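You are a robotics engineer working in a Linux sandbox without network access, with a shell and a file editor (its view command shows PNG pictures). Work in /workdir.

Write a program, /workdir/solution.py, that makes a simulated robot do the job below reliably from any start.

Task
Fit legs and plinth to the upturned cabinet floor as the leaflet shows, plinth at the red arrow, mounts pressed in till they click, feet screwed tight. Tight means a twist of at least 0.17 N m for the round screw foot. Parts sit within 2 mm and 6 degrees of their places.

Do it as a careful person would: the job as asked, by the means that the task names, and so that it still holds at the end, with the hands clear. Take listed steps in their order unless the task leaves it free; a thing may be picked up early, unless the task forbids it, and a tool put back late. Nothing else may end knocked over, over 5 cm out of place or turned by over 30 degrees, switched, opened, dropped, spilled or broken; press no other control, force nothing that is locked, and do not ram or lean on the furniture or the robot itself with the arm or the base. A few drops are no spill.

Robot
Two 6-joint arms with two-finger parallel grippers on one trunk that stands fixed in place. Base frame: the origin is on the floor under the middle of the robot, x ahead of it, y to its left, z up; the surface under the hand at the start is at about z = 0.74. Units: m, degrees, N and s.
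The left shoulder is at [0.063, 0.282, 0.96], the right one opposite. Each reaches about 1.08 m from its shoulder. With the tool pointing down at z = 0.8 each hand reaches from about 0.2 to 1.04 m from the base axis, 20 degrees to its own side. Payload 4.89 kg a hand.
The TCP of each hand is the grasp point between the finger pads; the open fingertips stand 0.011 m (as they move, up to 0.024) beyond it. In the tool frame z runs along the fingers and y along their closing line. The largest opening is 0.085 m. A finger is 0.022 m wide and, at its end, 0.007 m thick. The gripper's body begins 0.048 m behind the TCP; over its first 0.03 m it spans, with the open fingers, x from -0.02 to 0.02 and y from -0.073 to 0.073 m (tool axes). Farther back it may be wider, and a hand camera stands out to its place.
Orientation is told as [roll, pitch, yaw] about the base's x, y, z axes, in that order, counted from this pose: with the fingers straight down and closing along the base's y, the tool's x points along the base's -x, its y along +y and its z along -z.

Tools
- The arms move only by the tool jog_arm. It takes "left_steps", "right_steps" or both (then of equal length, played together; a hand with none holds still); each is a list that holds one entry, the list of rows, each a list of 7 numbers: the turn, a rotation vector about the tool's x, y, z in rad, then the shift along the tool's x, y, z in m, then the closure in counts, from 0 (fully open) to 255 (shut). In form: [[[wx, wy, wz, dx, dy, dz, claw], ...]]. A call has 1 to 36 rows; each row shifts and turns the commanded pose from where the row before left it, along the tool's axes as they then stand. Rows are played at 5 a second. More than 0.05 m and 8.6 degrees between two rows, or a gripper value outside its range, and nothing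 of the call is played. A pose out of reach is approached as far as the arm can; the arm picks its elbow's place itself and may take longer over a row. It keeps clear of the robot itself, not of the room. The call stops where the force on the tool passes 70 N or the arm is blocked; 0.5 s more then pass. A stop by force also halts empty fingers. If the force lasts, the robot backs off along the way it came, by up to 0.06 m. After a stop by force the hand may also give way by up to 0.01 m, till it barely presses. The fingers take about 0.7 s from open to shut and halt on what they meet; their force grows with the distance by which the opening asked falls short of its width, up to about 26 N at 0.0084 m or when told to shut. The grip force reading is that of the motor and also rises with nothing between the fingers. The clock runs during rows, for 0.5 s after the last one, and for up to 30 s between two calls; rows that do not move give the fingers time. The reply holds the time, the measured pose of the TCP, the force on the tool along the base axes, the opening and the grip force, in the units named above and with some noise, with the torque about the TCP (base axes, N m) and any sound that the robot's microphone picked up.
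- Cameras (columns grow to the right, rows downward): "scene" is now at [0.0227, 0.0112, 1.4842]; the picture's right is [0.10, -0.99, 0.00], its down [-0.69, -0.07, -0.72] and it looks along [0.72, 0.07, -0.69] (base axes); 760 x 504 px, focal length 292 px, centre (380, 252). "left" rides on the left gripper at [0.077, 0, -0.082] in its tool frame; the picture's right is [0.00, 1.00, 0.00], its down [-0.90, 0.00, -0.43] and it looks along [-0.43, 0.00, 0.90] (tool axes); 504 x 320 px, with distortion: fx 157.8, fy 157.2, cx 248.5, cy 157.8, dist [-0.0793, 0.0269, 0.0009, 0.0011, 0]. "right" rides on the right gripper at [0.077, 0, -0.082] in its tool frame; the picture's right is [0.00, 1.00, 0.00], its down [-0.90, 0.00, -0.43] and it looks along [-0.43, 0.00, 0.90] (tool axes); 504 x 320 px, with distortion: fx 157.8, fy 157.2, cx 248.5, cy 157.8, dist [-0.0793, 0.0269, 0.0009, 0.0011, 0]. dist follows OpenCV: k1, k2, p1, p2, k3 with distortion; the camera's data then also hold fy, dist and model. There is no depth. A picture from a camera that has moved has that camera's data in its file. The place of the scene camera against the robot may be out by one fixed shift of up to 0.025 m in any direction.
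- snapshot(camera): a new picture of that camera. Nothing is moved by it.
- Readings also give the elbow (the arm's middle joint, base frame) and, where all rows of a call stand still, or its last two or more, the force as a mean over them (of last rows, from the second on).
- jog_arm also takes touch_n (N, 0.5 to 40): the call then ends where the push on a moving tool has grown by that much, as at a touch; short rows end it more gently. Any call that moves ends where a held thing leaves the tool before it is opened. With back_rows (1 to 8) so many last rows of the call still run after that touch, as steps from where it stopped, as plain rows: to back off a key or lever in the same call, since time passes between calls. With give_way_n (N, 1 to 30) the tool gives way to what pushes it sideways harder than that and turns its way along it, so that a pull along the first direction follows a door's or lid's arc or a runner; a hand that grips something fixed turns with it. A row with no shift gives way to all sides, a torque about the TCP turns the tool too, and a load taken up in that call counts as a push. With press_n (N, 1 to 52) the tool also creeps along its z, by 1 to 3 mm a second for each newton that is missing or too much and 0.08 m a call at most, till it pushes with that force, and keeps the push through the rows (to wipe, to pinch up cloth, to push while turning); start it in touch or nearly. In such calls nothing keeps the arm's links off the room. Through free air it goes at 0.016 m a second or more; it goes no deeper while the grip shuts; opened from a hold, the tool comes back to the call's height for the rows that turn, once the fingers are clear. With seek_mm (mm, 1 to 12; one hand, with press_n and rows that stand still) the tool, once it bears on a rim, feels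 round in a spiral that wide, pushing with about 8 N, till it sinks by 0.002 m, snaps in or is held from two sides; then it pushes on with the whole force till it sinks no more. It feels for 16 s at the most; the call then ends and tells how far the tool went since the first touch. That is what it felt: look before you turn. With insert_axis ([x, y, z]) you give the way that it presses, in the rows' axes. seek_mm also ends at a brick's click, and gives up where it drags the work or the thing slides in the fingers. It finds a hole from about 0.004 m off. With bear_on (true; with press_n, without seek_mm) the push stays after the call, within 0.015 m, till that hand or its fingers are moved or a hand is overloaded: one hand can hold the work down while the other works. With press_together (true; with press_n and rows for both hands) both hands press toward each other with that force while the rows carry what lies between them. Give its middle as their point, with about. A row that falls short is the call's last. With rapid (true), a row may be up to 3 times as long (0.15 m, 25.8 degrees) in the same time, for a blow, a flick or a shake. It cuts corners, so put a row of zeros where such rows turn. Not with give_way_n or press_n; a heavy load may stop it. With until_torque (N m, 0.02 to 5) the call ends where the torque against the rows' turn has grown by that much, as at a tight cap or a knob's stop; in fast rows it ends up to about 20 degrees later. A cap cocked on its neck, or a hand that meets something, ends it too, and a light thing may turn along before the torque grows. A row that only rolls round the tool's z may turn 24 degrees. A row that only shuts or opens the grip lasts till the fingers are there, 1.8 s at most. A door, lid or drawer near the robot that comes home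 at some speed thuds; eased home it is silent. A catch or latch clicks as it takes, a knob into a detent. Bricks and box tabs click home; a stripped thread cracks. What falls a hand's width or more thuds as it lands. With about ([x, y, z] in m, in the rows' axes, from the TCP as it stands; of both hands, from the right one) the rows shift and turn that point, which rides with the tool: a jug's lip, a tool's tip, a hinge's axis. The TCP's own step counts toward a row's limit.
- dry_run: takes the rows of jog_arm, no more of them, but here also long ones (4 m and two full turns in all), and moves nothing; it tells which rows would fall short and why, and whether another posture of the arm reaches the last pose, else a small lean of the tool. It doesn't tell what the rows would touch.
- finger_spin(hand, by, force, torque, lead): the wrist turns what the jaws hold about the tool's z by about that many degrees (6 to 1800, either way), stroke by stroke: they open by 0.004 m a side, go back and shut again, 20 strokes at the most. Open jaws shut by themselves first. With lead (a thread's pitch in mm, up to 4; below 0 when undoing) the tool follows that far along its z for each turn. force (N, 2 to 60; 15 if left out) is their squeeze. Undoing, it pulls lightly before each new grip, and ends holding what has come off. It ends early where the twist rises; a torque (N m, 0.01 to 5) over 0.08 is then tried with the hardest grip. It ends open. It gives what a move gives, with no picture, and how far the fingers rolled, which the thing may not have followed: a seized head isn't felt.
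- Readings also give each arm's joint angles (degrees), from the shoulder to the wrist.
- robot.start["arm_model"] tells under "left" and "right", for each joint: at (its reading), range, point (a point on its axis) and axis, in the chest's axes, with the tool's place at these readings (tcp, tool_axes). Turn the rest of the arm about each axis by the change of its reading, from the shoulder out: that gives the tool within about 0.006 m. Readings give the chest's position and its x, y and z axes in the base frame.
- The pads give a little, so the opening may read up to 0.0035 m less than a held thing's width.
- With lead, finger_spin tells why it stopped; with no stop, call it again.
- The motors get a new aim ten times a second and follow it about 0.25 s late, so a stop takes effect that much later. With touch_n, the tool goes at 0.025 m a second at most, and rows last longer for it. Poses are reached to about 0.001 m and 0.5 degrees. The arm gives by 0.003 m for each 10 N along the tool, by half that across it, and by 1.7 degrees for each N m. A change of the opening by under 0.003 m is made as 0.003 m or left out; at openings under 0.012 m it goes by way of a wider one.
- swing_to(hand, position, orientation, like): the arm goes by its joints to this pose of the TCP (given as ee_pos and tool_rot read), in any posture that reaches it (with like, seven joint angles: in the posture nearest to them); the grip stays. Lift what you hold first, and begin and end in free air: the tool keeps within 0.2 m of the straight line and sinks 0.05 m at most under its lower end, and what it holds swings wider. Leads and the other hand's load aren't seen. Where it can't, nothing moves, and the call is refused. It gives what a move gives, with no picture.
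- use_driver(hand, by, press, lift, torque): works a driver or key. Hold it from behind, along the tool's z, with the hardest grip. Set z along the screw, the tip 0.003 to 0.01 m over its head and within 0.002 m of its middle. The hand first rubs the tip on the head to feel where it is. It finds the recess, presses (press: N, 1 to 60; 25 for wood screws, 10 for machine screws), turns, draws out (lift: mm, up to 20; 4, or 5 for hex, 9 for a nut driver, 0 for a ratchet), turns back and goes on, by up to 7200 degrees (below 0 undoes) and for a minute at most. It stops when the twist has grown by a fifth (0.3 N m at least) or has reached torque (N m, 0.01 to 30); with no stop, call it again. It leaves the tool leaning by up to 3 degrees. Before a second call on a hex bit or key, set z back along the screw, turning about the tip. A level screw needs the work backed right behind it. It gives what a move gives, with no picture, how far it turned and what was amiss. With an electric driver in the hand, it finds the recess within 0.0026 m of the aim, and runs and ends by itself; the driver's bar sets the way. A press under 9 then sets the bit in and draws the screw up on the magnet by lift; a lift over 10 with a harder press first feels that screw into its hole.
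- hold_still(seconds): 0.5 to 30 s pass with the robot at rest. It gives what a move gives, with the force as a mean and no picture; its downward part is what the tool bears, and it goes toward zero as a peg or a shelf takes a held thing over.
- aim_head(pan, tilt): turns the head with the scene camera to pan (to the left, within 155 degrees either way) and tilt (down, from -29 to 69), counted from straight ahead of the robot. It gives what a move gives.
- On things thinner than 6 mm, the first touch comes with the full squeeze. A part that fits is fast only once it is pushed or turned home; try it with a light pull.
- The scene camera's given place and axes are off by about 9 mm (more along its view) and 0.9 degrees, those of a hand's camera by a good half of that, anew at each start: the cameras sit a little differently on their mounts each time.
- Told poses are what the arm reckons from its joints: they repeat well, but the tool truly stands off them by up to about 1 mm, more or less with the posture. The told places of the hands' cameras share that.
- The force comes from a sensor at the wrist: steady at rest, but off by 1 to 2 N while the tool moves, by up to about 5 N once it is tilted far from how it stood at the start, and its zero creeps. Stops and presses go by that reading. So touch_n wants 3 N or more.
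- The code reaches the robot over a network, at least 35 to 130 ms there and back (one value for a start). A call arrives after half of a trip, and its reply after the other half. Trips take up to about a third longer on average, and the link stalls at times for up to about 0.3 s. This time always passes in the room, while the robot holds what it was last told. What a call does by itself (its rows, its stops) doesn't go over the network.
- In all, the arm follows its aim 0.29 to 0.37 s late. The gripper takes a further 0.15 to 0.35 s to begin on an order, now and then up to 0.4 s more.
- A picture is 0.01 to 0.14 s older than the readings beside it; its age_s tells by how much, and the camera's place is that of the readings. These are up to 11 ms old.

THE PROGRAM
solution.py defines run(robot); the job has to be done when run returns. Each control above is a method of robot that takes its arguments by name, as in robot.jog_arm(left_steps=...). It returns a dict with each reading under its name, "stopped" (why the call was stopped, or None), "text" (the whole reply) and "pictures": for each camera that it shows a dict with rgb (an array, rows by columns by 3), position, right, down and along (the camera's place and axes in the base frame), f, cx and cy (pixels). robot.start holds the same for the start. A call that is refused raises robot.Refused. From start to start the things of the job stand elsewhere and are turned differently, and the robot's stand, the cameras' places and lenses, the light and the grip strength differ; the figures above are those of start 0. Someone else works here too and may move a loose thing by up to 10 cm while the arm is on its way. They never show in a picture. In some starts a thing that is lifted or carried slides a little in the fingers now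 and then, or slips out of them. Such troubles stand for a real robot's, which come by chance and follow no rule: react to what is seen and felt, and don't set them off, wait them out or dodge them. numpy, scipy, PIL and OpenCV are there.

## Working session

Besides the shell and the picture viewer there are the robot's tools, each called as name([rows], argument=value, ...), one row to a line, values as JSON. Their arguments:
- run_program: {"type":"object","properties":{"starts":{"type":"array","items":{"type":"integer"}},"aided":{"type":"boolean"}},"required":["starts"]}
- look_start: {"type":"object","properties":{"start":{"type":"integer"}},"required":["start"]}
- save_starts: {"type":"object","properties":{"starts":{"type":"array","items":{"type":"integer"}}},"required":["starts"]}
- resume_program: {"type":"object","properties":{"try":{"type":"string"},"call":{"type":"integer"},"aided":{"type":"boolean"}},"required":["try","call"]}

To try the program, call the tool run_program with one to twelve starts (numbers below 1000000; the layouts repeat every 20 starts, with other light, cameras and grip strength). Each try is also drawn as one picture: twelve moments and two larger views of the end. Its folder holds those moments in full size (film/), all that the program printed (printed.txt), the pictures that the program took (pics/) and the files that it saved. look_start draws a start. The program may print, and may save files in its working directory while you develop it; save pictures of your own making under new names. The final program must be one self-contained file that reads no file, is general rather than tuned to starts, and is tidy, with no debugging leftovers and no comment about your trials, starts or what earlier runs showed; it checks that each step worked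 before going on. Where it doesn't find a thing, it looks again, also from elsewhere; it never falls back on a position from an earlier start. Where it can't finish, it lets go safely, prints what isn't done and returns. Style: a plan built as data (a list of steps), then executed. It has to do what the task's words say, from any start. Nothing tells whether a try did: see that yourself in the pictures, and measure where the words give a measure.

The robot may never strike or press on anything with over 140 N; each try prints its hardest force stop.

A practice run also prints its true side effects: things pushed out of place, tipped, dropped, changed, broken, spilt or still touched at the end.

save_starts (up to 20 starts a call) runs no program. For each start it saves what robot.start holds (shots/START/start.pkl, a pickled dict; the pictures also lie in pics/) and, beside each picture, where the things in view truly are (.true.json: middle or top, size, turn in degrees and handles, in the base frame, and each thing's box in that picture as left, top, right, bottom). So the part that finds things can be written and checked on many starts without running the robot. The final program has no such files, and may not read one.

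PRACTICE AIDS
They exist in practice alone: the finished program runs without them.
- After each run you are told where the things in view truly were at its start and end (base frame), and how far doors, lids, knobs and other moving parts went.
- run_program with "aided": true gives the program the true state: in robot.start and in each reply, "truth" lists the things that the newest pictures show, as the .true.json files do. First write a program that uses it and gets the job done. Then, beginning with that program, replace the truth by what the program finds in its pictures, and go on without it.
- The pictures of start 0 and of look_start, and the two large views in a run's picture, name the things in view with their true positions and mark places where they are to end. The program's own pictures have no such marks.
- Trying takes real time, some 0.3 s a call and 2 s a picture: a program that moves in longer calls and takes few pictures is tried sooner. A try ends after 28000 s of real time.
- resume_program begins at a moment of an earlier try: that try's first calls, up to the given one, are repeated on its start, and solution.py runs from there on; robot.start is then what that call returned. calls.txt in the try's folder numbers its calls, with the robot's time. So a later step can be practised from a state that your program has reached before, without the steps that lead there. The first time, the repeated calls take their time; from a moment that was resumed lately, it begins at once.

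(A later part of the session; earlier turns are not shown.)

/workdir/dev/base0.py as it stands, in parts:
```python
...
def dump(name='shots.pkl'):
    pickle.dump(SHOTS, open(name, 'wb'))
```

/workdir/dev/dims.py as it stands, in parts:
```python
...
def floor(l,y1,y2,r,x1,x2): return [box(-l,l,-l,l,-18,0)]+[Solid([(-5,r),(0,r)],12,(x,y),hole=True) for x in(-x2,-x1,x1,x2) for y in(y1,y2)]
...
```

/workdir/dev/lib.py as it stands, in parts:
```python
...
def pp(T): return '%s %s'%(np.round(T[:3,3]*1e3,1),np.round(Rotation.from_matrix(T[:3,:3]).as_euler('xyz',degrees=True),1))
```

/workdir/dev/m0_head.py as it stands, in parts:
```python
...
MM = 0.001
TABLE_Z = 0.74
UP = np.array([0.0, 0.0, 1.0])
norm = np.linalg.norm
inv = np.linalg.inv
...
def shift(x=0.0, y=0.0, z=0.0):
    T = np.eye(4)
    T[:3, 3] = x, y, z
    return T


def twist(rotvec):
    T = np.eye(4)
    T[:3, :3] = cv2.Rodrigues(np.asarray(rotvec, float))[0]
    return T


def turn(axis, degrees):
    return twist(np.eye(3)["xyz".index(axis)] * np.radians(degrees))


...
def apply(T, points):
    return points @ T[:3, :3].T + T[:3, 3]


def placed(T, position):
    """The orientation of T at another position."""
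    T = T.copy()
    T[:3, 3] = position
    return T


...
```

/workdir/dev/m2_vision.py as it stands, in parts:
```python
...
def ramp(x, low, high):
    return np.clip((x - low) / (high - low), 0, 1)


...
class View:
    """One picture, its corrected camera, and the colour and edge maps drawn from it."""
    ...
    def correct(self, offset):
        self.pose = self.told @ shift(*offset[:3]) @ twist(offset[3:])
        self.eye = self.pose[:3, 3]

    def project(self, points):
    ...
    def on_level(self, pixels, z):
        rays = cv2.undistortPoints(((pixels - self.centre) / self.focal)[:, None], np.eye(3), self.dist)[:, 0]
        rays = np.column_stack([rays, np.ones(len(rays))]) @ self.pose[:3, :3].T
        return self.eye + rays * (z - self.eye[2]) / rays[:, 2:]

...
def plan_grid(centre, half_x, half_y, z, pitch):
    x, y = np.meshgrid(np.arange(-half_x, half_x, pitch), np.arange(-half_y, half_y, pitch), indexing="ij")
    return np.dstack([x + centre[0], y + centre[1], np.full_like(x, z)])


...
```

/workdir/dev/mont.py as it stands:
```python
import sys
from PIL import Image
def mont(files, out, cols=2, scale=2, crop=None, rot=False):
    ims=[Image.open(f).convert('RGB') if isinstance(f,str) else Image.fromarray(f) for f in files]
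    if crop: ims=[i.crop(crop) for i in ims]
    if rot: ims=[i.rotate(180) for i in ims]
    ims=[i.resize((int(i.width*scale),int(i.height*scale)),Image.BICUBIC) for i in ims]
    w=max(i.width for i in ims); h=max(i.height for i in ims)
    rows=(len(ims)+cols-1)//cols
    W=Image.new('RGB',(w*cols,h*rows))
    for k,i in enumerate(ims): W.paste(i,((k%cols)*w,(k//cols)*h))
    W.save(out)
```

View /workdir/pics/a.png

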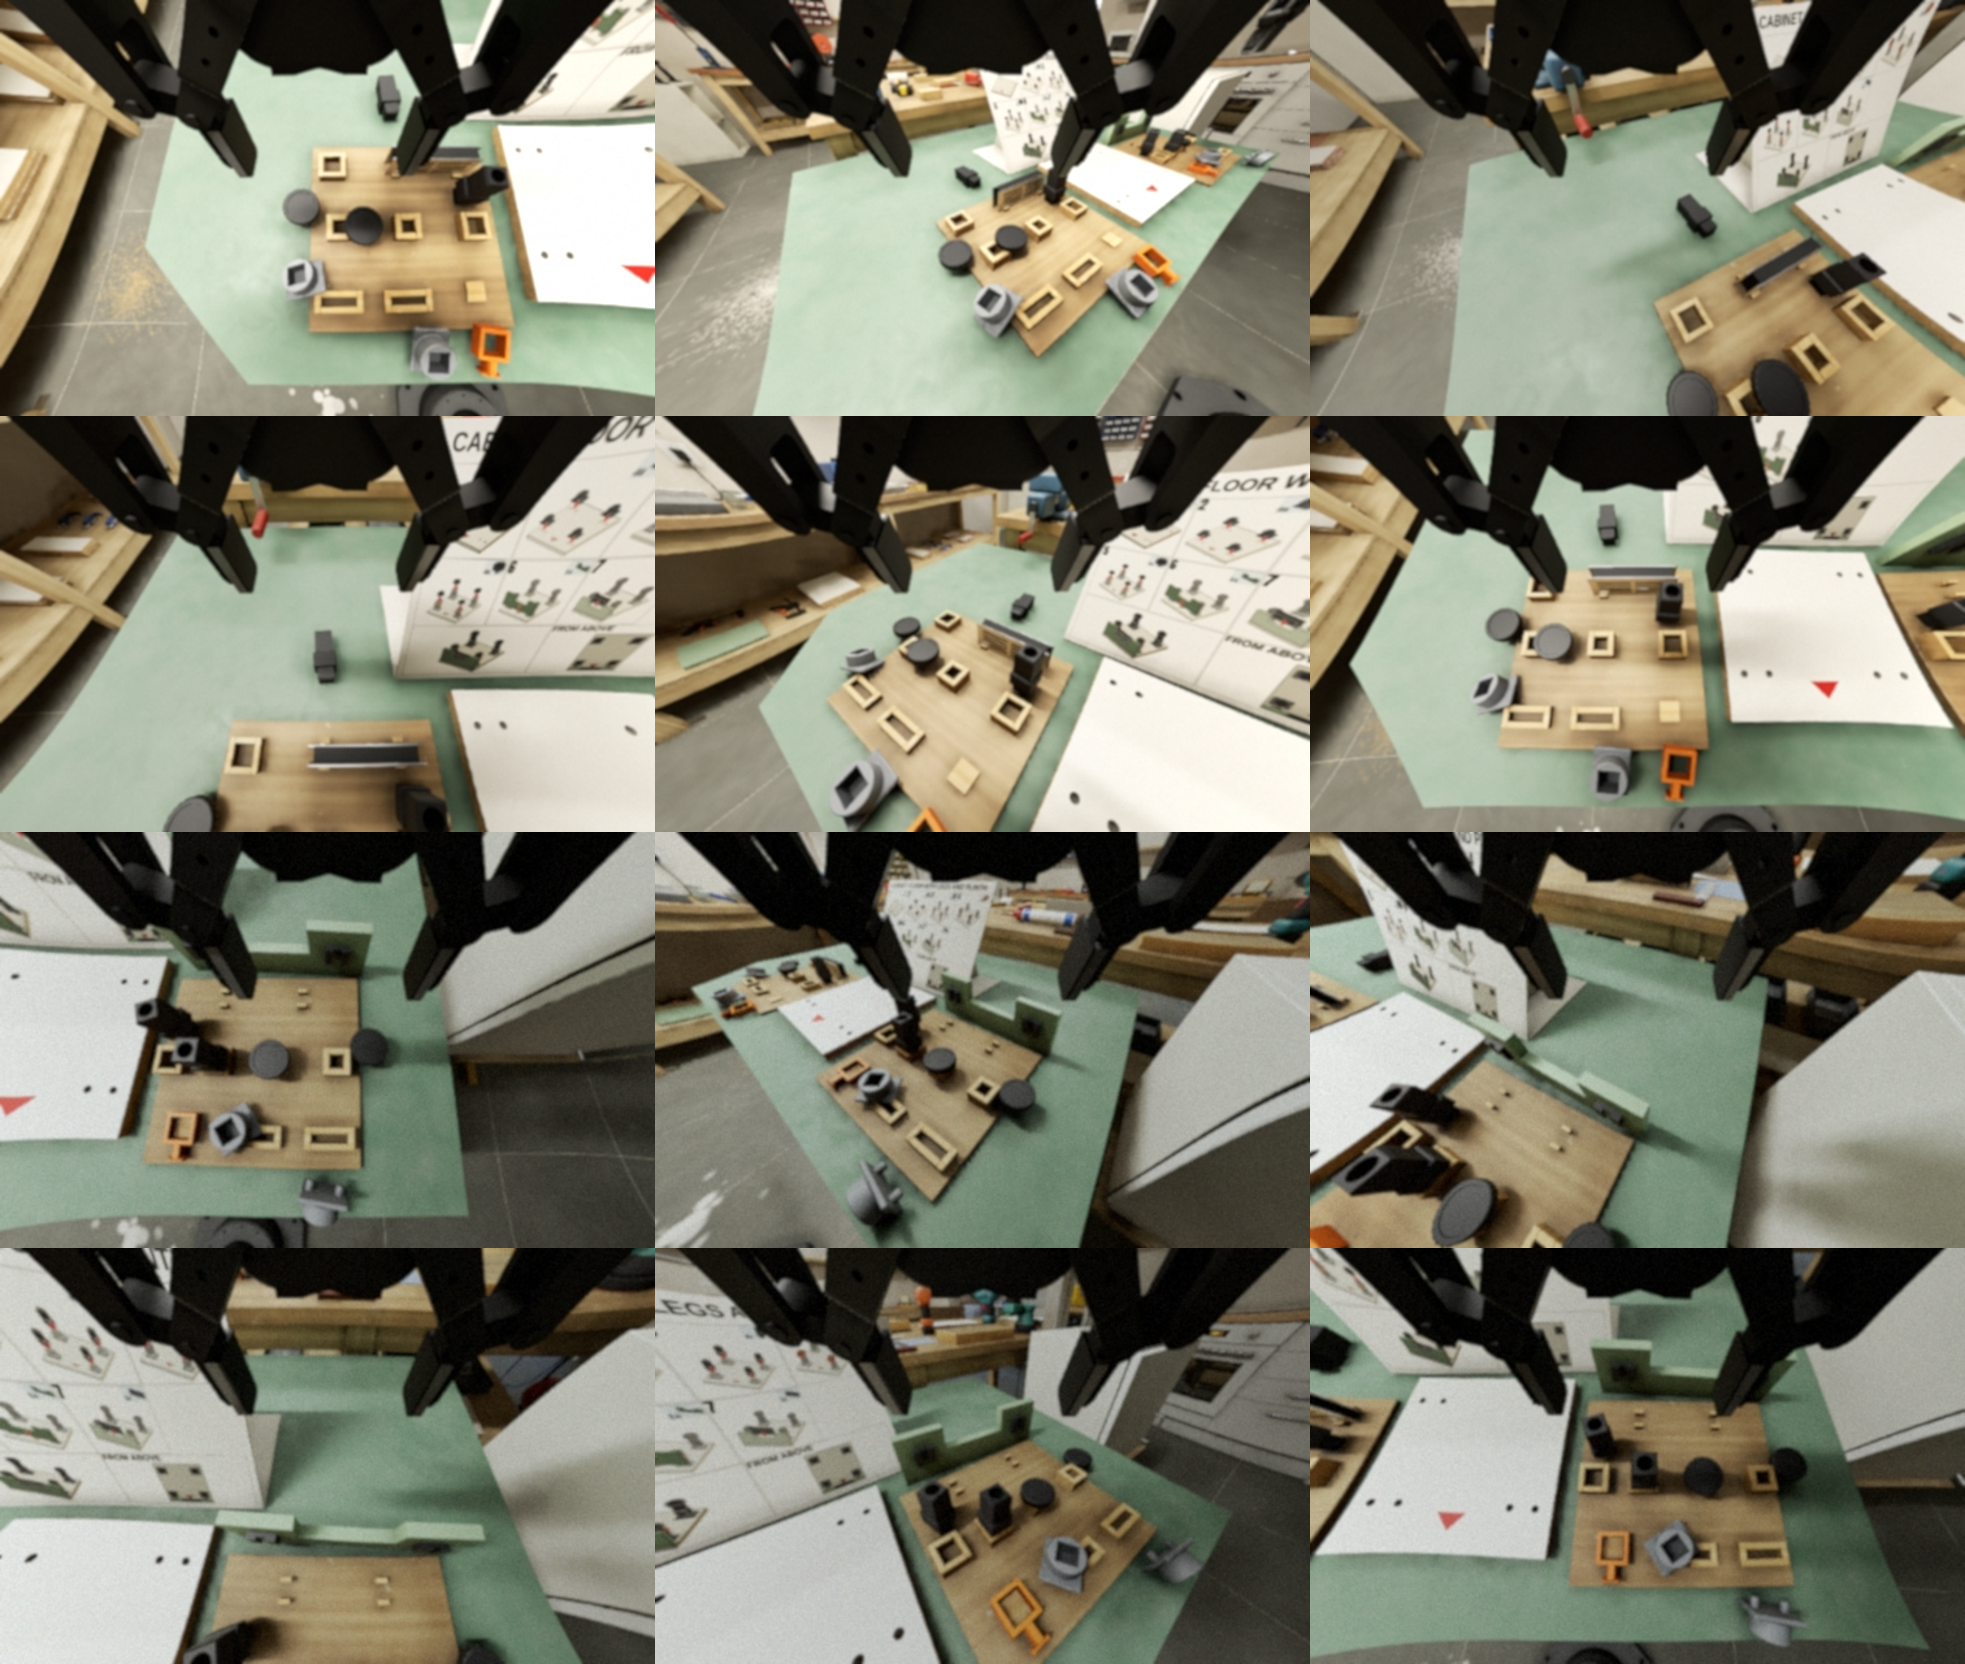

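```bash
cd /workdir && cat > dev/m3_find.py <<'EOF'
def find_floor(view):
    """The floor's rough pose in a wide picture, and how well it matched: a white square with a red arrow."""
    grid = plan_grid((0.85, 0), 0.5, 0.6, FLOOR_Z, 4 * MM)
    plan = cv2.remap(view.picture["rgb"], view.project(grid).astype(np.float32), None, cv2.INTER_LINEAR).astype(np.float32)
    bright = np.percentile(plan.min(2), 98)
    white, red = ramp(plan.min(2) / bright, 0.7, 0.85), ramp((plan[..., 0] - plan[..., 1]) / bright, 0.15, 0.35)
    stencil, found = plan_grid((0, 0), 0.226, 0.226, 0, 4 * MM), []
    for yaw in range(0, 360, 3):
        x, y, _ = np.moveaxis(apply(turn("z", -yaw), stencil), 2, 0)
        out = np.maximum(abs(x), abs(y))
        inside, around, arrow = (np.float32(m / m.sum()) for m in (
            (out > 0.11) & (out < 0.138), (out > 0.143) & (out < 0.16), np.hypot(x, y + 0.095) < 0.02))
        scores = cv2.filter2D(white, -1, inside - around) + 2 * np.minimum(cv2.filter2D(red, -1, arrow), 0.2)
        k = np.unravel_index(scores.argmax(), scores.shape)
        found.append((scores[k], placed(turn("z", yaw), grid[k])))
    return max(found, key=lambda f: f[0])


def dots(view):
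    """Pixels of the small dark dots on light ground."""
    grey = view.picture["rgb"].astype(np.float32).mean(2)
    free = view.free.reshape(grey.shape)
    ground = cv2.morphologyEx(grey, cv2.MORPH_CLOSE, np.ones((19, 19), np.uint8))
    depth = (ground - grey) / np.maximum(ground, 1)
    labels, _ = ndimage.label((depth > 0.25) & (ground > 110))
    found = []
    for k, window in enumerate(ndimage.find_objects(labels), 1):
        window = tuple(slice(max(s.start - 3, 0), s.stop + 3) for s in window)
        dot = labels[window] == k
        if dot.sum() > 4 and max(dot.shape) < 25 and free[window].all():
            weights = np.clip(depth[window] - 0.08, 0, 0.4) * ndimage.binary_dilation(dot, np.ones((3, 3)))
            found.append(np.add(ndimage.center_of_mass(weights), [s.start for s in window])[::-1])
    return np.reshape(found, (-1, 2))


def hole_sightings(view, floor, reach):
    """Pairs (hole, pixel) of the floor's holes in a view; the floor may lie that far from the pose given."""
    pixels = dots(view)
    if len(pixels) == 0:
        return []
    seen = apply(inv(floor), view.on_level(pixels, floor[2, 3]))
    best, pairs = 0, []
    for yaw in np.linspace(-100, 100, 9) * reach:
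        offsets = apply(turn("z", yaw), seen)[:, None] - HOLES
        for offset in offsets[norm(offsets, axis=2) < reach]:
            misses = norm(offsets - offset, axis=2)
            score = np.maximum(1 - misses.min(0) / (9 * MM), 0).sum() - 0.5 * norm(offset) / reach
            if score > best:
                best, pairs = score, [(k, pixels[misses[:, k].argmin()]) for k in np.flatnonzero(misses.min(0) < 7 * MM)]
    return pairs


def calibrate(views, floor):
    """Finds a hand camera's offset and the floor's pose from the holes in several views of that camera.

    Returns the offset, the pose and the number of sightings that agree with them.
    """
    sightings = [(view, *map(np.array, zip(*pairs))) for view in views
                 if len(pairs := hole_sightings(view, floor, 0.08)) >= 4]
    spread = np.r_[[6 * MM] * 3, [0.01] * 3, 0.1, 0.1, 1 * MM, 0.2]

    def floor_of(x):
        return floor @ shift(*x[6:9]) @ twist(UP * x[9])

    def misses(x):
        for view in views:
            view.correct(x[:6])
        return np.concatenate([(view.project(apply(floor_of(x), HOLES[holes])) - pixels).ravel()
                               for view, holes, pixels in sightings] + [0.2 * x / spread])

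    x = least_squares(misses, np.zeros(10), x_scale=spread, loss="soft_l1").x
    x = least_squares(misses, x, x_scale=spread, loss="cauchy", f_scale=0.3).x
    return x[:6], floor_of(x), (norm(misses(x)[:-10].reshape(-1, 2), axis=1) < 0.7).sum()


def white_of(views, floor):
    """A camera's colour cast, from the pixels of the white floor that are not burnt out."""
    points = apply(floor, plan_grid((0, 0), 0.13, 0.13, 0, 6 * MM).reshape(-1, 3))
    colours = []
    for view in views:
        index = view.index(view.project(points))
        smooth = cv2.blur(view.picture["rgb"], (3, 3)).reshape(-1, 3)
        colours.append(smooth[index[view.free[index] > 0]].astype(float))
    colours = np.vstack(colours)
    usable = colours[(colours.max(1) < 247) & (colours.min(1) > 0.75 * np.median(colours.min(1)))]
    return np.median(usable / usable.mean(1, keepdims=True), 0) if len(usable) > 50 else np.ones(3)


EOF
sed -i 's/^TABLE_Z = 0.74$/TABLE_Z = 0.74\nFLOOR_Z = TABLE_Z + 0.02/' dev/m0_head.py
cat >> dev/lib.py <<'EOF'

def toolT(s):
    T=np.eye(4); T[:3,:3]=s['R']; T[:3,3]=s['p']; return T
EOF
cat > dev/t_cal.py <<'EOF'
exec(open('/workdir/dev/lib.py').read())
out={}
for n in range(100,120):
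    d=pickle.load(open(f'data/s{n}.pkl','rb'))
    t0=time.time()
    sc,F=find_floor(View(d['start']['pictures']['scene']))
    tr=[t for t in d['truth'] if 'floor' in t['name']][0]
    print(n,'%.2f'%sc,pp(F),tr['centre'],tr['yaw'])
    out[n]={}
    for side in ('left','right'):
        V=[View(s,tool=toolT(s),gap=s['gap']) for s in d['shots'] if s['side']==side]
        C=[v for v in V if v.picture['tag']=='cal']
        off,G,k=calibrate(C,F)
        for v in V: v.correct(off)
        w=white_of(V,G)
        print('   ',side,k,np.round(off[:3]*1e3,1),np.round(np.degrees(off[3:]),2),pp(G),np.round(w,3),'%.1f'%(time.time()-t0))
        out[n][side]=(off,G,w)
pickle.dump(out,open('data/cal.pkl','wb'))
EOF
python dev/t_cal.py
```

```text
100 1.32 [806.  88. 760.] [ 0.  0. -3.] [0.816, 0.081, 0.75] -5.0
    left 36 [ 4.6  0.2 -2.3] [-0.44  0.29  0.19] [817.3  81.7 759.8] [ 0.   0.  -5.3] [1.007 1.01  0.983] 1.0
    right 35 [ 2.8 -0.9 -4. ] [-0.53  0.18 -0.03] [815.9  80.7 759.9] [ 0.   0.  -5.4] [0.993 1.011 0.996] 1.1
101 1.27 [714.  80. 760.] [  0.   0. -90.] [0.707, 0.076, 0.75] -91.0
    left 35 [-3.   2.9 -6.3] [0.19 0.22 0.55] [707.6  75.  760.3] [  0.    0.  -91.8] [1.031 1.009 0.959] 1.0
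    right 36 [ 0.   0.1 -0.3] [ 0.53 -0.19 -0.33] [707.5  76.6 760.9] [  0.    0.  -91.6] [0.998 1.01  0.992] 1.1
102 1.38 [742.  -8. 760.] [  0.   0. 177.] [0.747, -0.013, 0.75] 177.0
    left 35 [ 2.9 -0.5 -0.1] [ 0.5   0.25 -0.54] [745.8 -13.6 760. ] [  0.    0.  176.6] [1.022 1.003 0.975] 0.9
    right 34 [ 2.  -4.2  3.1] [-0.77 -0.25  0.18] [747.2 -12.7 760.4] [  0.    0.  176.5] [1.039 1.004 0.957] 1.0
103 1.37 [878. -24. 760.] [  0.   0. -90.] [0.876, -0.03, 0.75] -89.0
    left 29 [ 4.   3.8 -4.8] [-0.1   0.   -0.18] [874.6 -31.9 759.5] [  0.    0.  -89.1] [1.02  1.007 0.973] 0.9
    right 0 [0. 0. 0.] [0. 0. 0.] [878. -24. 760.] [  0.   0. -90.] [1.07  1.001 0.927] 0.9
104 1.35 [762. -36. 760.] [  0.   0. -93.] [0.748, -0.025, 0.75] -95.0
    left 26 [-1.3 -2.5 -9.3] [-0.1  -0.29  0.67] [746.8 -27.5 758.4] [  0.    0.  -94.7] [1.032 1.    0.967] 0.9
    right 32 [-1.1  2.4  7.3] [-0.26  0.26  0.32] [747.7 -25.2 759.9] [  0.    0.  -94.4] [1.017 1.    0.98 ] 1.0
105 1.36 [746.  44. 760.] [  0.   0. -90.] [0.734, 0.028, 0.75] -89.0
    left 34 [3.8 5.8 2.8] [-0.36 -0.37  0.06] [734.6  26.9 759.9] [  0.   0. -89.] [1.171 0.975 0.854] 0.9
    right 0 [0. 0. 0.] [0. 0. 0.] [746.  44. 760.] [  0.   0. -90.] [1.011 1.005 0.983] 0.9
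106 1.39 [758. 124. 760.] [  0.   0. -90.] [0.735, 0.13, 0.75] -90.0
    left 29 [-2.9  1.8  7.8] [-0.17 -0.24 -0.2 ] [733.2 132.3 757.9] [  0.    0.  -90.2] [1.011 1.001 0.988] 0.9
    right 34 [ 2.1 -3.1 -2.8] [-0.02  0.08 -0.03] [735.  129.9 761.4] [  0.    0.  -90.2] [1.004 1.004 0.991] 1.0
107 1.39 [738. -20. 760.] [  0.   0. -90.] [0.735, -0.02, 0.75] -90.0
    left 5 [  0.    2.2 -11.1] [ 0.41 -0.17 -0.08] [737.7 -13.5 759.9] [  0.    0.  -90.1] [1.024 1.014 0.961] 0.9
    right 34 [-3.3  8.6 -1.7] [-0.19 -0.29  0.02] [734.7 -20.9 760.8] [  0.   0. -90.] [1.037 1.007 0.956] 1.0
108 1.35 [802. -32. 760.] [  0.   0. -90.] [0.788, -0.036, 0.75] -90.0
    left 30 [ 4.9  0.6 -9.5] [ 0.07 -0.1   0.47] [787.3 -34.9 760.3] [  0.    0.  -90.5] [1.003 1.012 0.985] 0.9
    right 33 [-0.7 -1.4  4.8] [-0.44  0.04 -0.17] [788.  -35.6 759.4] [  0.    0.  -90.5] [1.013 0.999 0.989] 1.0
109 1.33 [814. -48. 760.] [  0.   0. -90.] [0.786, -0.029, 0.75] -90.0
    left 34 [ 1.1 -1.2 -1.9] [-0.29  0.09  0.39] [783.9 -28.  759.8] [  0.    0.  -89.9] [0.994 1.01  0.995] 0.9
    right 25 [ 0.3 -1.3  8.6] [-0.26 -0.32  0.54] [786.  -28.5 760.6] [  0.    0.  -90.4] [1.018 0.998 0.984] 1.0
110 1.36 [842.  28. 760.] [  0.   0. -90.] [0.835, 0.03, 0.75] -90.0
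    left 0 [0. 0. 0.] [0. 0. 0.] [842.  28. 760.] [  0.   0. -90.] [1.067 1.    0.934] 0.8
    right 34 [-4.6  0.9  1. ] [-0.37  0.02 -0.25] [834.8  30.3 760. ] [  0.    0.  -89.5] [1.02  1.003 0.976] 0.9
111 1.37 [762. -76. 760.] [  0.   0. 180.] [0.74, -0.064, 0.75] 179.0
    left 29 [ 6.2 -3.5  5.9] [ 0.3  -0.26 -0.37] [738.7 -63.5 759.4] [  0.    0.  179.1] [1.034 1.016 0.949] 0.9
    right 0 [0. 0. 0.] [0. 0. 0.] [762. -76. 760.] [  0.   0. 180.] [1.003 1.01  0.987] 1.0
112 1.24 [938. -44. 760.] [  0.   0. -90.] [0.882, -0.033, 0.75] -90.0
    left 21 [-0.7  0.   1.3] [-0.78 -0.45 -0.35] [880.5 -31.7 760.7] [  0.    0.  -89.8] [0.89  1.019 1.091] 0.8
    right 28 [ 3.5 -3.2 -1.3] [-0.27 -0.42 -0.19] [881.5 -32.8 760.7] [  0.    0.  -90.2] [1.004 0.999 0.997] 1.0
113 1.36 [714.  32. 760.] [  0.   0. -93.] [0.69, 0.026, 0.75] -92.0
    left 33 [-0.1 -0.2  1.8] [ 0.3   0.33 -0.31] [691.   24.9 759.8] [  0.    0.  -92.1] [1.053 0.997 0.951] 0.9
    right 33 [-4.1 -2.4 -3.3] [-0.64  0.   -0.19] [689.9  26.1 760.7] [  0.    0.  -91.8] [1.032 0.997 0.971] 1.0
114 1.35 [654.  92. 760.] [  0.   0. -93.] [0.668, 0.126, 0.75] -94.0
    left 33 [ 5.3 -4.  -7.8] [-0.45 -0.25 -0.18] [666.4 126.3 759.9] [  0.   0. -94.] [1.015 1.    0.985] 0.9
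    right 36 [-3.8 -4.1  0.5] [-0.39  1.07 -0.36] [669.  125.7 761.1] [  0.    0.  -93.7] [1.05  0.998 0.951] 1.0
115 1.35 [694. 136. 760.] [  0.   0. -90.] [0.685, 0.13, 0.75] -90.0
    left 29 [ 2.2 -1.4 -8.9] [-0.68  0.23 -0.45] [685.9 130.8 760.2] [  0.    0.  -89.2] [0.994 1.012 0.994] 0.9
    right 33 [-3.9  0.3  5.6] [-0.59  0.56 -0.19] [685.2 129.1 760.4] [  0.    0.  -89.5] [1.056 1.002 0.943] 1.0
116 1.39 [806. -12. 760.] [  0.   0. -90.] [0.785, -0.02, 0.75] -90.0
    left 35 [-3.1 -0.2 -2.3] [ 0.08 -0.07  0.24] [785.  -21.8 760. ] [  0.   0. -90.] [1.017 1.003 0.98 ] 0.9
    right 34 [-0.7  1.6  1.3] [ 0.12 -0.25 -0.32] [785.  -19.7 760.6] [  0.    0.  -90.1] [0.969 1.016 1.016] 1.0
117 1.32 [794.  16. 760.] [  0.   0. -87.] [0.768, 0.02, 0.75] -86.0
    left 0 [0. 0. 0.] [0. 0. 0.] [794.  16. 760.] [  0.   0. -87.] [1.049 1.003 0.949] 0.8
    right 32 [-2.2  2.  -2.7] [-0.41 -0.05 -0.52] [768.   19.9 761.7] [  0.    0.  -86.4] [1.034 1.005 0.961] 0.9
118 1.35 [686. -80. 760.] [  0.   0. -93.] [0.67, -0.072, 0.75] -93.0
    left 33 [1.2 5.5 3.2] [-0.22 -0.13  0.61] [669.2 -71.2 759.2] [  0.   0. -93.] [1.015 1.01  0.975] 0.9
    right 33 [1.2 1.3 2.3] [ 0.06 -0.34  0.24] [670.6 -71.  760.5] [  0.    0.  -92.8] [1.008 1.009 0.983] 1.0
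119 1.37 [886.  16. 760.] [  0.   0. -90.] [0.881, 0.025, 0.75] -92.0
    left 36 [ 1.6 -4.4 -9.5] [-0.16 -0.06  0.03] [879.4  26.6 760.2] [  0.    0.  -91.8] [1.015 1.009 0.976] 0.9
    right 36 [-0.2 -2.9  3.2] [0.31 0.23 0.33] [880.7  24.6 760.3] [  0.   0. -92.] [1.035 1.007 0.957] 1.0
```

```bash
cd /workdir && cat > dev/t1.py <<'EOF'
exec(open('/workdir/dev/lib.py').read())
ims=[]
for n,side in [(103,'right'),(105,'right'),(107,'left'),(110,'left'),(111,'right'),(117,'left')]:
    d=pickle.load(open(f'data/s{n}.pkl','rb'))
    C=[View(s,tool=toolT(s),gap=s['gap']) for s in d['shots'] if s['side']==side and s['tag']=='cal']
    v=C[0]
    im=v.picture['rgb'].copy()
    for p in dots(v): cv2.circle(im,tuple(int(round(a)) for a in p),5,(255,0,255),1)
    ims.append(im)
    print(n,[len(dots(v)) for v in C])
mont(ims,'pics/a.png',3,1.3,rot=True)
EOF
python dev/t1.py
```

```text
103 [28, 32, 26, 26, 13]
105 [31, 34, 17, 19, 19]
107 [32, 24, 25, 25, 31]
110 [46, 21, 18, 31, 25]
111 [22, 30, 15, 30, 19]
117 [25, 20, 25, 19, 21]
```

View /workdir/pics/a.png

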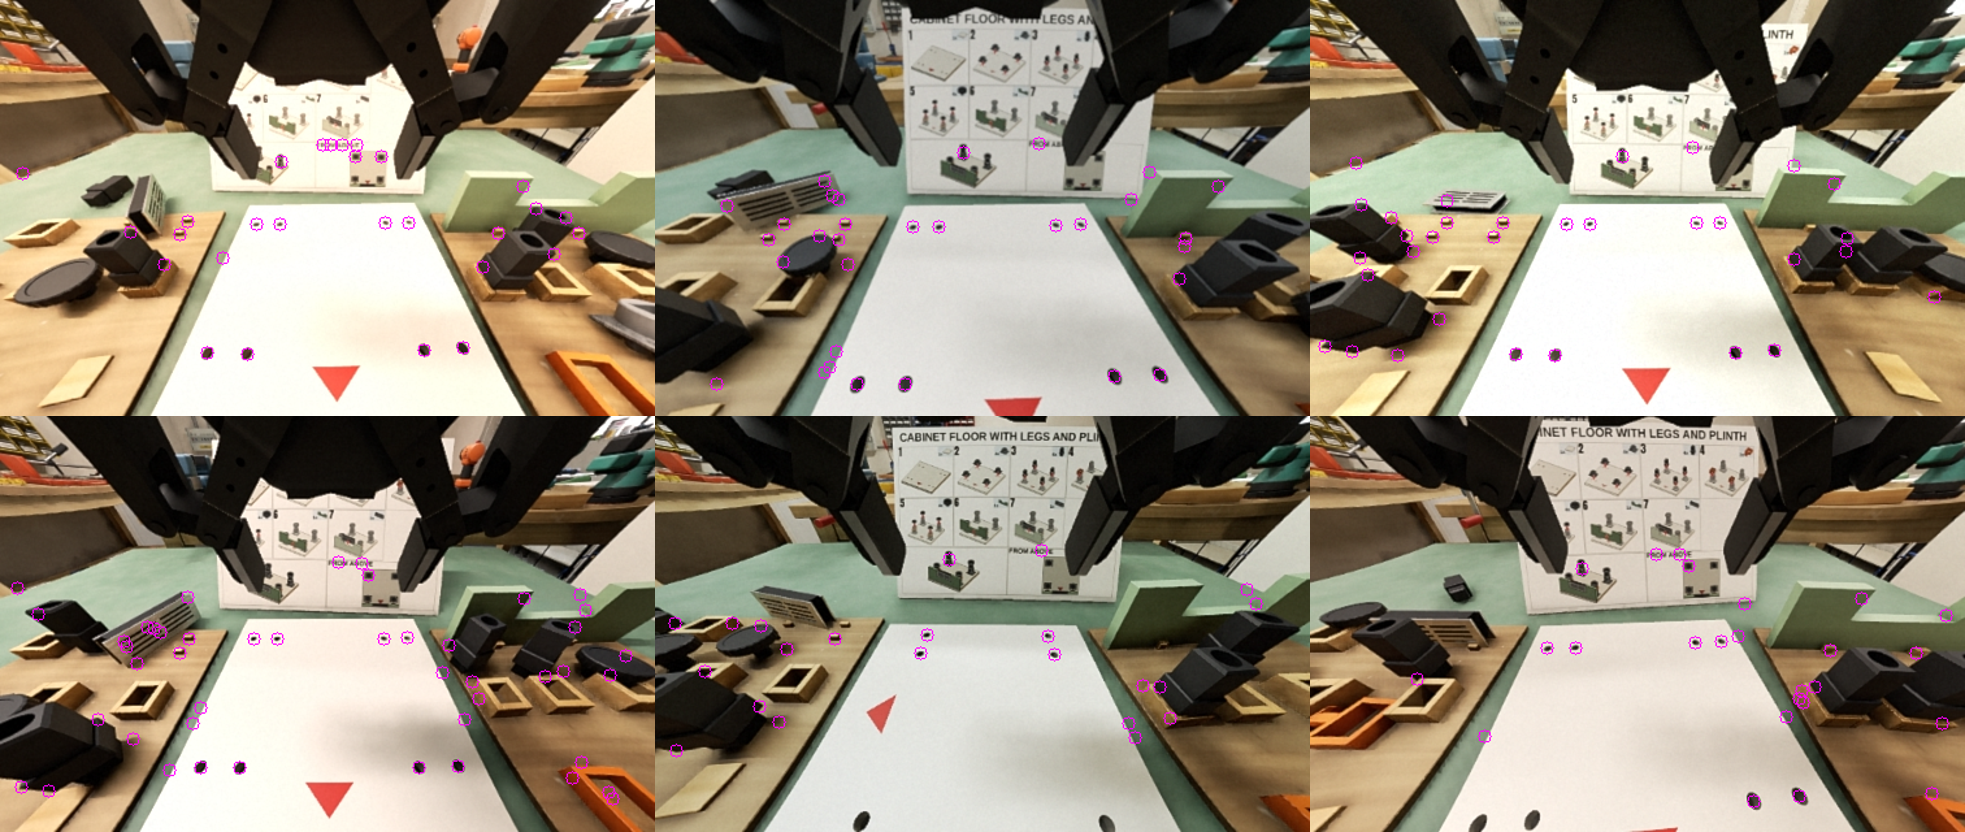

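```bash
cd /workdir && python - <<'EOF'
s=open('dev/m3_find.py').read()
a=s.index('    def floor_of(x):'); b=s.index('def white_of')
s=s[:a]+'''    def floor_of(x):
        return floor @ shift(*(x * spread)[6:9]) @ twist(UP * x[9] * spread[9])

    def misses(x):
        for view in views:
            view.correct((x * spread)[:6])
        return np.concatenate([np.zeros(0)] + [(view.project(apply(floor_of(x), HOLES[holes])) - pixels).ravel()
                                               for view, holes, pixels in sightings])

    x = np.zeros(10)
    for tolerance in (100, 30, 8, 3, 1, 0.5, 0.4, 0.4):
        now = misses(x)
        J = np.column_stack([(misses(x + 1e-4 * e) - now) / 1e-4 for e in np.eye(10)])
        weights = 25 / (1 + (now / tolerance) ** 2)
        x -= np.linalg.solve((J.T * weights) @ J + np.eye(10), J.T @ (weights * now) + x)
    return (x * spread)[:6], floor_of(x), (norm(misses(x).reshape(-1, 2), axis=1) < 0.7).sum()


'''+s[b:]
s=s.replace("depth > 0.25) & (ground > 110))","depth > 0.3) & (ground > 110))")
s=s.replace("if dot.sum() > 4 and max(dot.shape) < 25 and free[window].all():","if dot.sum() > 4 and max(dot.shape) < 25 and free[window].all() and depth[window].max() > 0.4:")
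open('dev/m3_find.py','w').write(s)
EOF
sed -i '/least_squares/d' dev/m0_head.py
python dev/t_cal.py | grep -v '^1' | cut -c1-100
```

```text
    left 36 [ 4.7  0.2 -2.3] [-0.45  0.28  0.19] [817.3  81.7 759.8] [ 0.   0.  -5.3] [1.007 1.01  0
    right 35 [ 2.8 -0.9 -4. ] [-0.53  0.18 -0.02] [815.9  80.7 759.9] [ 0.   0.  -5.4] [0.993 1.011 
    left 33 [-3.   2.9 -6.2] [0.21 0.24 0.54] [707.6  75.  760.3] [  0.    0.  -91.8] [1.031 1.009 0
    right 36 [-0.   0.1 -0.3] [ 0.52 -0.19 -0.34] [707.5  76.6 760.9] [  0.    0.  -91.5] [0.998 1.0
    left 35 [ 2.9 -0.5 -0.1] [ 0.5   0.24 -0.51] [745.8 -13.6 760. ] [  0.    0.  176.6] [1.022 1.00
    right 34 [ 2.  -4.2  3.1] [-0.77 -0.24  0.18] [747.2 -12.7 760.4] [  0.    0.  176.5] [1.039 1.0
    left 29 [ 4.   3.8 -4.8] [-0.1   0.   -0.17] [874.6 -31.9 759.5] [  0.    0.  -89.1] [1.02  1.00
    right 0 [0. 0. 0.] [0. 0. 0.] [878. -24. 760.] [  0.   0. -90.] [1.07  1.001 0.927] 1.0
    left 26 [-1.4 -2.4 -9.3] [-0.09 -0.26  0.61] [746.8 -27.5 758.5] [  0.    0.  -94.6] [1.032 1.  
    right 32 [-1.1  2.4  7.3] [-0.26  0.26  0.34] [747.7 -25.2 759.9] [  0.    0.  -94.4] [1.017 1. 
    left 34 [3.8 5.8 2.8] [-0.36 -0.36  0.06] [734.6  26.9 759.9] [  0.   0. -89.] [1.171 0.975 0.85
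    right 0 [0. 0. 0.] [0. 0. 0.] [746.  44. 760.] [  0.   0. -90.] [1.011 1.005 0.983] 1.0
    left 29 [-2.9  1.8  7.7] [-0.17 -0.26 -0.18] [733.2 132.3 758. ] [  0.    0.  -90.2] [1.011 1.00
    right 34 [ 2.1 -3.1 -2.7] [-0.02  0.08 -0.03] [735.  129.9 761.3] [  0.    0.  -90.2] [1.004 1.0
    left 5 [ 0.   4.6 -9.8] [ 0.36 -0.17 -0.08] [737.2 -16.4 759.7] [  0.    0.  -90.1] [1.025 1.014
    right 34 [-3.3  8.5 -1.7] [-0.2  -0.29  0.02] [734.7 -20.9 760.8] [  0.   0. -90.] [1.037 1.007 
    left 30 [ 4.8  0.6 -9.4] [ 0.07 -0.09  0.45] [787.3 -34.9 760.3] [  0.    0.  -90.5] [1.003 1.01
    right 33 [-0.7 -1.4  4.8] [-0.44  0.04 -0.17] [788.  -35.6 759.4] [  0.    0.  -90.5] [1.013 0.9
    left 34 [ 1.1 -1.2 -1.8] [-0.28  0.09  0.4 ] [783.9 -27.9 759.8] [  0.    0.  -89.9] [0.994 1.01
    right 25 [ 0.2 -1.4  8.6] [-0.27 -0.3   0.51] [786.  -28.5 760.6] [  0.    0.  -90.4] [1.018 0.9
    left 0 [0. 0. 0.] [0. 0. 0.] [842.  28. 760.] [  0.   0. -90.] [1.067 1.    0.934] 0.9
    right 34 [-4.6  0.9  1. ] [-0.37  0.02 -0.24] [834.8  30.4 760. ] [  0.    0.  -89.5] [1.02  1.0
    left 29 [ 6.2 -3.5  5.9] [ 0.3  -0.25 -0.36] [738.7 -63.5 759.3] [  0.    0.  179.1] [1.034 1.01
    right 0 [0. 0. 0.] [0. 0. 0.] [762. -76. 760.] [  0.   0. 180.] [1.003 1.01  0.987] 1.0
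    left 21 [-0.7  0.   1.3] [-0.77 -0.44 -0.36] [880.5 -31.7 760.7] [  0.    0.  -89.8] [0.89  1.01
    right 28 [ 3.4 -3.1 -1.3] [-0.25 -0.41 -0.2 ] [881.5 -32.8 760.7] [  0.    0.  -90.2] [1.004 0.9
    left 33 [-0.2 -0.4  1.9] [ 0.27  0.35 -0.33] [691.   24.9 759.8] [  0.    0.  -92.1] [1.053 0.99
    right 33 [-4.1 -2.3 -3.3] [-0.63  0.01 -0.21] [689.9  26.1 760.7] [  0.    0.  -91.8] [1.032 0.9
    left 33 [ 5.2 -4.  -7.8] [-0.45 -0.25 -0.19] [666.4 126.3 759.9] [  0.   0. -94.] [1.015 1.    0
    right 36 [-3.7 -4.   0.5] [-0.38  1.04 -0.32] [669.  125.7 761.1] [  0.    0.  -93.7] [1.05  0.9
    left 29 [ 2.1 -1.4 -8.9] [-0.67  0.24 -0.39] [685.9 130.8 760.2] [  0.    0.  -89.2] [0.994 1.01
    right 33 [-4.1  0.3  5.6] [-0.59  0.61 -0.22] [685.2 129.1 760.4] [  0.    0.  -89.5] [1.056 1.0
    left 35 [-3.1 -0.2 -2.3] [ 0.07 -0.07  0.24] [785.  -21.8 759.9] [  0.   0. -90.] [1.017 1.003 0
    right 34 [-0.7  1.6  1.3] [ 0.12 -0.26 -0.32] [785.  -19.7 760.6] [  0.    0.  -90.1] [0.969 1.0
    left 0 [0. 0. 0.] [0. 0. 0.] [794.  16. 760.] [  0.   0. -87.] [1.049 1.003 0.949] 1.0
    right 32 [-2.2  2.  -2.7] [-0.39 -0.06 -0.51] [768.   19.9 761.6] [  0.    0.  -86.4] [1.034 1.0
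    left 33 [1.2 5.5 3.3] [-0.22 -0.11  0.59] [669.2 -71.2 759.2] [  0.    0.  -92.9] [1.015 1.01  0
    right 33 [1.2 1.3 2.3] [ 0.06 -0.34  0.24] [670.6 -71.  760.5] [  0.    0.  -92.8] [1.008 1.009 
    left 36 [ 1.7 -4.5 -9.5] [-0.16 -0.08  0.04] [879.4  26.6 760.2] [  0.    0.  -91.8] [1.015 1.00
    right 36 [-0.2 -2.9  3.2] [0.31 0.23 0.33] [880.7  24.6 760.3] [  0.   0. -92.] [1.035 1.007 0.9
```

```bash
cd /workdir && python -c "
import pickle
for n in range(100,120):
    d=pickle.load(open(f'data/s{n}.pkl','rb'))
    for side in ('left','right'):
        s=[s for s in d['shots'] if s['side']==side][0]
        print(n,side,s['rgb'].shape,{k:s[k] for k in s if k in('f','fy','cx','cy','dist','model')})
    s=d['scene']; print(n,'scene',s['rgb'].shape,{k:s[k] for k in s if k in('f','fy','cx','cy','dist','model')})
" | head -36
```

```text
100 left (320, 504, 3) {'f': 157.8, 'cx': 248.5, 'cy': 157.8, 'fy': 157.2, 'dist': array([-0.0793,  0.0269,  0.0009,  0.0011,  0.    ]), 'model': 'radial'}
100 right (320, 504, 3) {'f': 157.8, 'cx': 248.5, 'cy': 157.8, 'fy': 157.2, 'dist': array([-0.0793,  0.0269,  0.0009,  0.0011,  0.    ]), 'model': 'radial'}
100 scene (504, 760, 3) {'f': 328.9, 'cx': 380.0, 'cy': 252.0}
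101 left (320, 504, 3) {'f': 157.8, 'cx': 248.5, 'cy': 157.8, 'fy': 157.2, 'dist': array([-0.0793,  0.0269,  0.0009,  0.0011,  0.    ]), 'model': 'radial'}
101 right (320, 504, 3) {'f': 157.8, 'cx': 248.5, 'cy': 157.8, 'fy': 157.2, 'dist': array([-0.0793,  0.0269,  0.0009,  0.0011,  0.    ]), 'model': 'radial'}
101 scene (504, 760, 3) {'f': 340.0, 'cx': 380.0, 'cy': 252.0}
102 left (320, 504, 3) {'f': 157.8, 'cx': 248.5, 'cy': 157.8, 'fy': 157.2, 'dist': array([-0.0793,  0.0269,  0.0009,  0.0011,  0.    ]), 'model': 'radial'}
102 right (320, 504, 3) {'f': 157.8, 'cx': 248.5, 'cy': 157.8, 'fy': 157.2, 'dist': array([-0.0793,  0.0269,  0.0009,  0.0011,  0.    ]), 'model': 'radial'}
102 scene (504, 760, 3) {'f': 314.2, 'cx': 380.0, 'cy': 252.0}
103 left (320, 504, 3) {'f': 157.8, 'cx': 248.5, 'cy': 157.8, 'fy': 157.2, 'dist': array([-0.0793,  0.0269,  0.0009,  0.0011,  0.    ]), 'model': 'radial'}
103 right (320, 504, 3) {'f': 157.8, 'cx': 248.5, 'cy': 157.8, 'fy': 157.2, 'dist': array([-0.0793,  0.0269,  0.0009,  0.0011,  0.    ]), 'model': 'radial'}
103 scene (504, 760, 3) {'f': 335.7, 'cx': 380.0, 'cy': 252.0}
104 left (320, 504, 3) {'f': 157.8, 'cx': 248.5, 'cy': 157.8, 'fy': 157.2, 'dist': array([-0.0793,  0.0269,  0.0009,  0.0011,  0.    ]), 'model': 'radial'}
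104 right (320, 504, 3) {'f': 157.8, 'cx': 248.5, 'cy': 157.8, 'fy': 157.2, 'dist': array([-0.0793,  0.0269,  0.0009,  0.0011,  0.    ]), 'model': 'radial'}
104 scene (504, 760, 3) {'f': 330.3, 'cx': 380.0, 'cy': 252.0}
105 left (320, 504, 3) {'f': 157.8, 'cx': 248.5, 'cy': 157.8, 'fy': 157.2, 'dist': array([-0.0793,  0.0269,  0.0009,  0.0011,  0.    ]), 'model': 'radial'}
105 right (320, 504, 3) {'f': 157.8, 'cx': 248.5, 'cy': 157.8, 'fy': 157.2, 'dist': array([-0.0793,  0.0269,  0.0009,  0.0011,  0.    ]), 'model': 'radial'}
105 scene (504, 760, 3) {'f': 343.0, 'cx': 380.0, 'cy': 252.0}
106 left (320, 504, 3) {'f': 157.8, 'cx': 248.5, 'cy': 157.8, 'fy': 157.2, 'dist': array([-0.0793,  0.0269,  0.0009,  0.0011,  0.    ]), 'model': 'radial'}
106 right (320, 504, 3) {'f': 157.8, 'cx': 248.5, 'cy': 157.8, 'fy': 157.2, 'dist': array([-0.0793,  0.0269,  0.0009,  0.0011,  0.    ]), 'model': 'radial'}
106 scene (504, 760, 3) {'f': 292.3, 'cx': 380.0, 'cy': 252.0}
107 left (320, 504, 3) {'f': 157.8, 'cx': 248.5, 'cy': 157.8, 'fy': 157.2, 'dist': array([-0.0793,  0.0269,  0.0009,  0.0011,  0.    ]), 'model': 'radial'}
107 right (320, 504, 3) {'f': 157.8, 'cx': 248.5, 'cy': 157.8, 'fy': 157.2, 'dist': array([-0.0793,  0.0269,  0.0009,  0.0011,  0.    ]), 'model': 'radial'}
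107 scene (504, 760, 3) {'f': 335.2, 'cx': 380.0, 'cy': 252.0}
108 left (320, 504, 3) {'f': 157.8, 'cx': 248.5, 'cy': 157.8, 'fy': 157.2, 'dist': array([-0.0793,  0.0269,  0.0009,  0.0011,  0.    ]), 'model': 'radial'}
108 right (320, 504, 3) {'f': 157.8, 'cx': 248.5, 'cy': 157.8, 'fy': 157.2, 'dist': array([-0.0793,  0.0269,  0.0009,  0.0011,  0.    ]), 'model': 'radial'}
108 scene (504, 760, 3) {'f': 332.7, 'cx': 380.0, 'cy': 252.0}
109 left (320, 504, 3) {'f': 157.8, 'cx': 248.5, 'cy': 157.8, 'fy': 157.2, 'dist': array([-0.0793,  0.0269,  0.0009,  0.0011,  0.    ]), 'model': 'radial'}
109 right (320, 504, 3) {'f': 157.8, 'cx': 248.5, 'cy': 157.8, 'fy': 157.2, 'dist': array([-0.0793,  0.0269,  0.0009,  0.0011,  0.    ]), 'model': 'radial'}
109 scene (504, 760, 3) {'f': 373.7, 'cx': 380.0, 'cy': 252.0}
110 left (320, 504, 3) {'f': 157.8, 'cx': 248.5, 'cy': 157.8, 'fy': 157.2, 'dist': array([-0.0793,  0.0269,  0.0009,  0.0011,  0.    ]), 'model': 'radial'}
110 right (320, 504, 3) {'f': 157.8, 'cx': 248.5, 'cy': 157.8, 'fy': 157.2, 'dist': array([-0.0793,  0.0269,  0.0009,  0.0011,  0.    ]), 'model': 'radial'}
110 scene (504, 760, 3) {'f': 354.4, 'cx': 380.0, 'cy': 252.0}
111 left (320, 504, 3) {'f': 157.8, 'cx': 248.5, 'cy': 157.8, 'fy': 157.2, 'dist': array([-0.0793,  0.0269,  0.0009,  0.0011,  0.    ]), 'model': 'radial'}
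111 right (320, 504, 3) {'f': 157.8, 'cx': 248.5, 'cy': 157.8, 'fy': 157.2, 'dist': array([-0.0793,  0.0269,  0.0009,  0.0011,  0.    ]), 'model': 'radial'}
111 scene (504, 760, 3) {'f': 336.6, 'cx': 380.0, 'cy': 252.0}
```

```bash
cd /workdir && cat > dev/t1.py <<'EOF'
exec(open('/workdir/dev/lib.py').read())
np.set_printoptions(suppress=True,linewidth=200)
cal=pickle.load(open('data/cal.pkl','rb'))
for n,side in [(103,'right'),(105,'right'),(107,'left'),(110,'left'),(111,'right'),(117,'left')]:
    d=pickle.load(open(f'data/s{n}.pkl','rb'))
    F=cal[n]['left' if side=='right' else 'right'][1]
    C=[View(s,tool=toolT(s),gap=s['gap']) for s in d['shots'] if s['side']==side and s['tag']=='cal']
    for v in C[:2]:
        P=apply(inv(F),v.on_level(dots(v),.76))[:,:2]*1e3
        print(n,np.round(v.eye,3),np.round(P[np.abs(P).max(1)<140]).tolist())
EOF
python dev/t1.py
```

```text
103 [ 0.748 -0.024  0.962] [[-81.0, -74.0], [-115.0, -74.0], [72.0, -75.0], [107.0, -75.0], [-80.0, 88.0], [-114.0, 88.0], [73.0, 88.0], [107.0, 88.0], [135.0, 112.0]]
103 [ 0.831 -0.104  0.98 ] [[108.0, 86.0], [74.0, 87.0], [53.0, 138.0], [-80.0, -75.0], [-113.0, -75.0], [-79.0, 87.0], [-113.0, 87.0]]
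105 [0.616 0.048 0.962] [[-85.0, -87.0], [-123.0, -87.0], [81.0, -86.0], [118.0, -86.0], [-86.0, 90.0], [-123.0, 90.0], [118.0, 91.0], [81.0, 91.0]]
105 [ 0.698 -0.033  0.98 ] [[122.0, 91.0], [85.0, 91.0], [-81.0, -87.0], [-118.0, -87.0], [-81.0, 90.0], [-119.0, 90.0]]
107 [ 0.608 -0.016  0.958] [[-76.0, -77.0], [-110.0, -77.0], [75.0, -76.0], [109.0, -76.0], [-76.0, 85.0], [-111.0, 85.0], [109.0, 85.0], [75.0, 85.0], [137.0, 110.0]]
107 [0.692 0.066 0.979] [[-80.0, -74.0], [-115.0, 88.0], [-80.0, 88.0], [72.0, -74.0], [106.0, -74.0], [72.0, 88.0], [107.0, 88.0]]
110 [0.711 0.027 0.961] [[-77.0, -72.0], [77.0, -72.0], [-111.0, -72.0], [111.0, -73.0], [-137.0, -65.0], [78.0, 90.0], [-76.0, 91.0], [-110.0, 91.0], [112.0, 90.0]]
110 [0.794 0.109 0.981] [[-74.0, -74.0], [-108.0, 89.0], [-73.0, 89.0], [79.0, -75.0], [114.0, -75.0], [80.0, 88.0], [114.0, 88.0]]
111 [ 0.637 -0.071  0.961] [[-85.0, 97.0], [-85.0, -83.0], [-123.0, 97.0], [-123.0, -83.0]]
111 [ 0.719 -0.153  0.98 ] [[-85.0, 97.0], [-123.0, 97.0], [122.0, -82.0], [84.0, -82.0], [-85.0, -82.0], [-123.0, -83.0]]
117 [0.665 0.015 0.96 ] [[88.0, -79.0], [125.0, -79.0], [-119.0, 100.0], [-81.0, 100.0], [88.0, 100.0], [125.0, 100.0]]
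117 [0.748 0.097 0.98 ] [[-119.0, 95.0], [-81.0, 96.0], [87.0, -82.0], [125.0, -82.0], [87.0, 96.0], [124.0, 96.0]]
```

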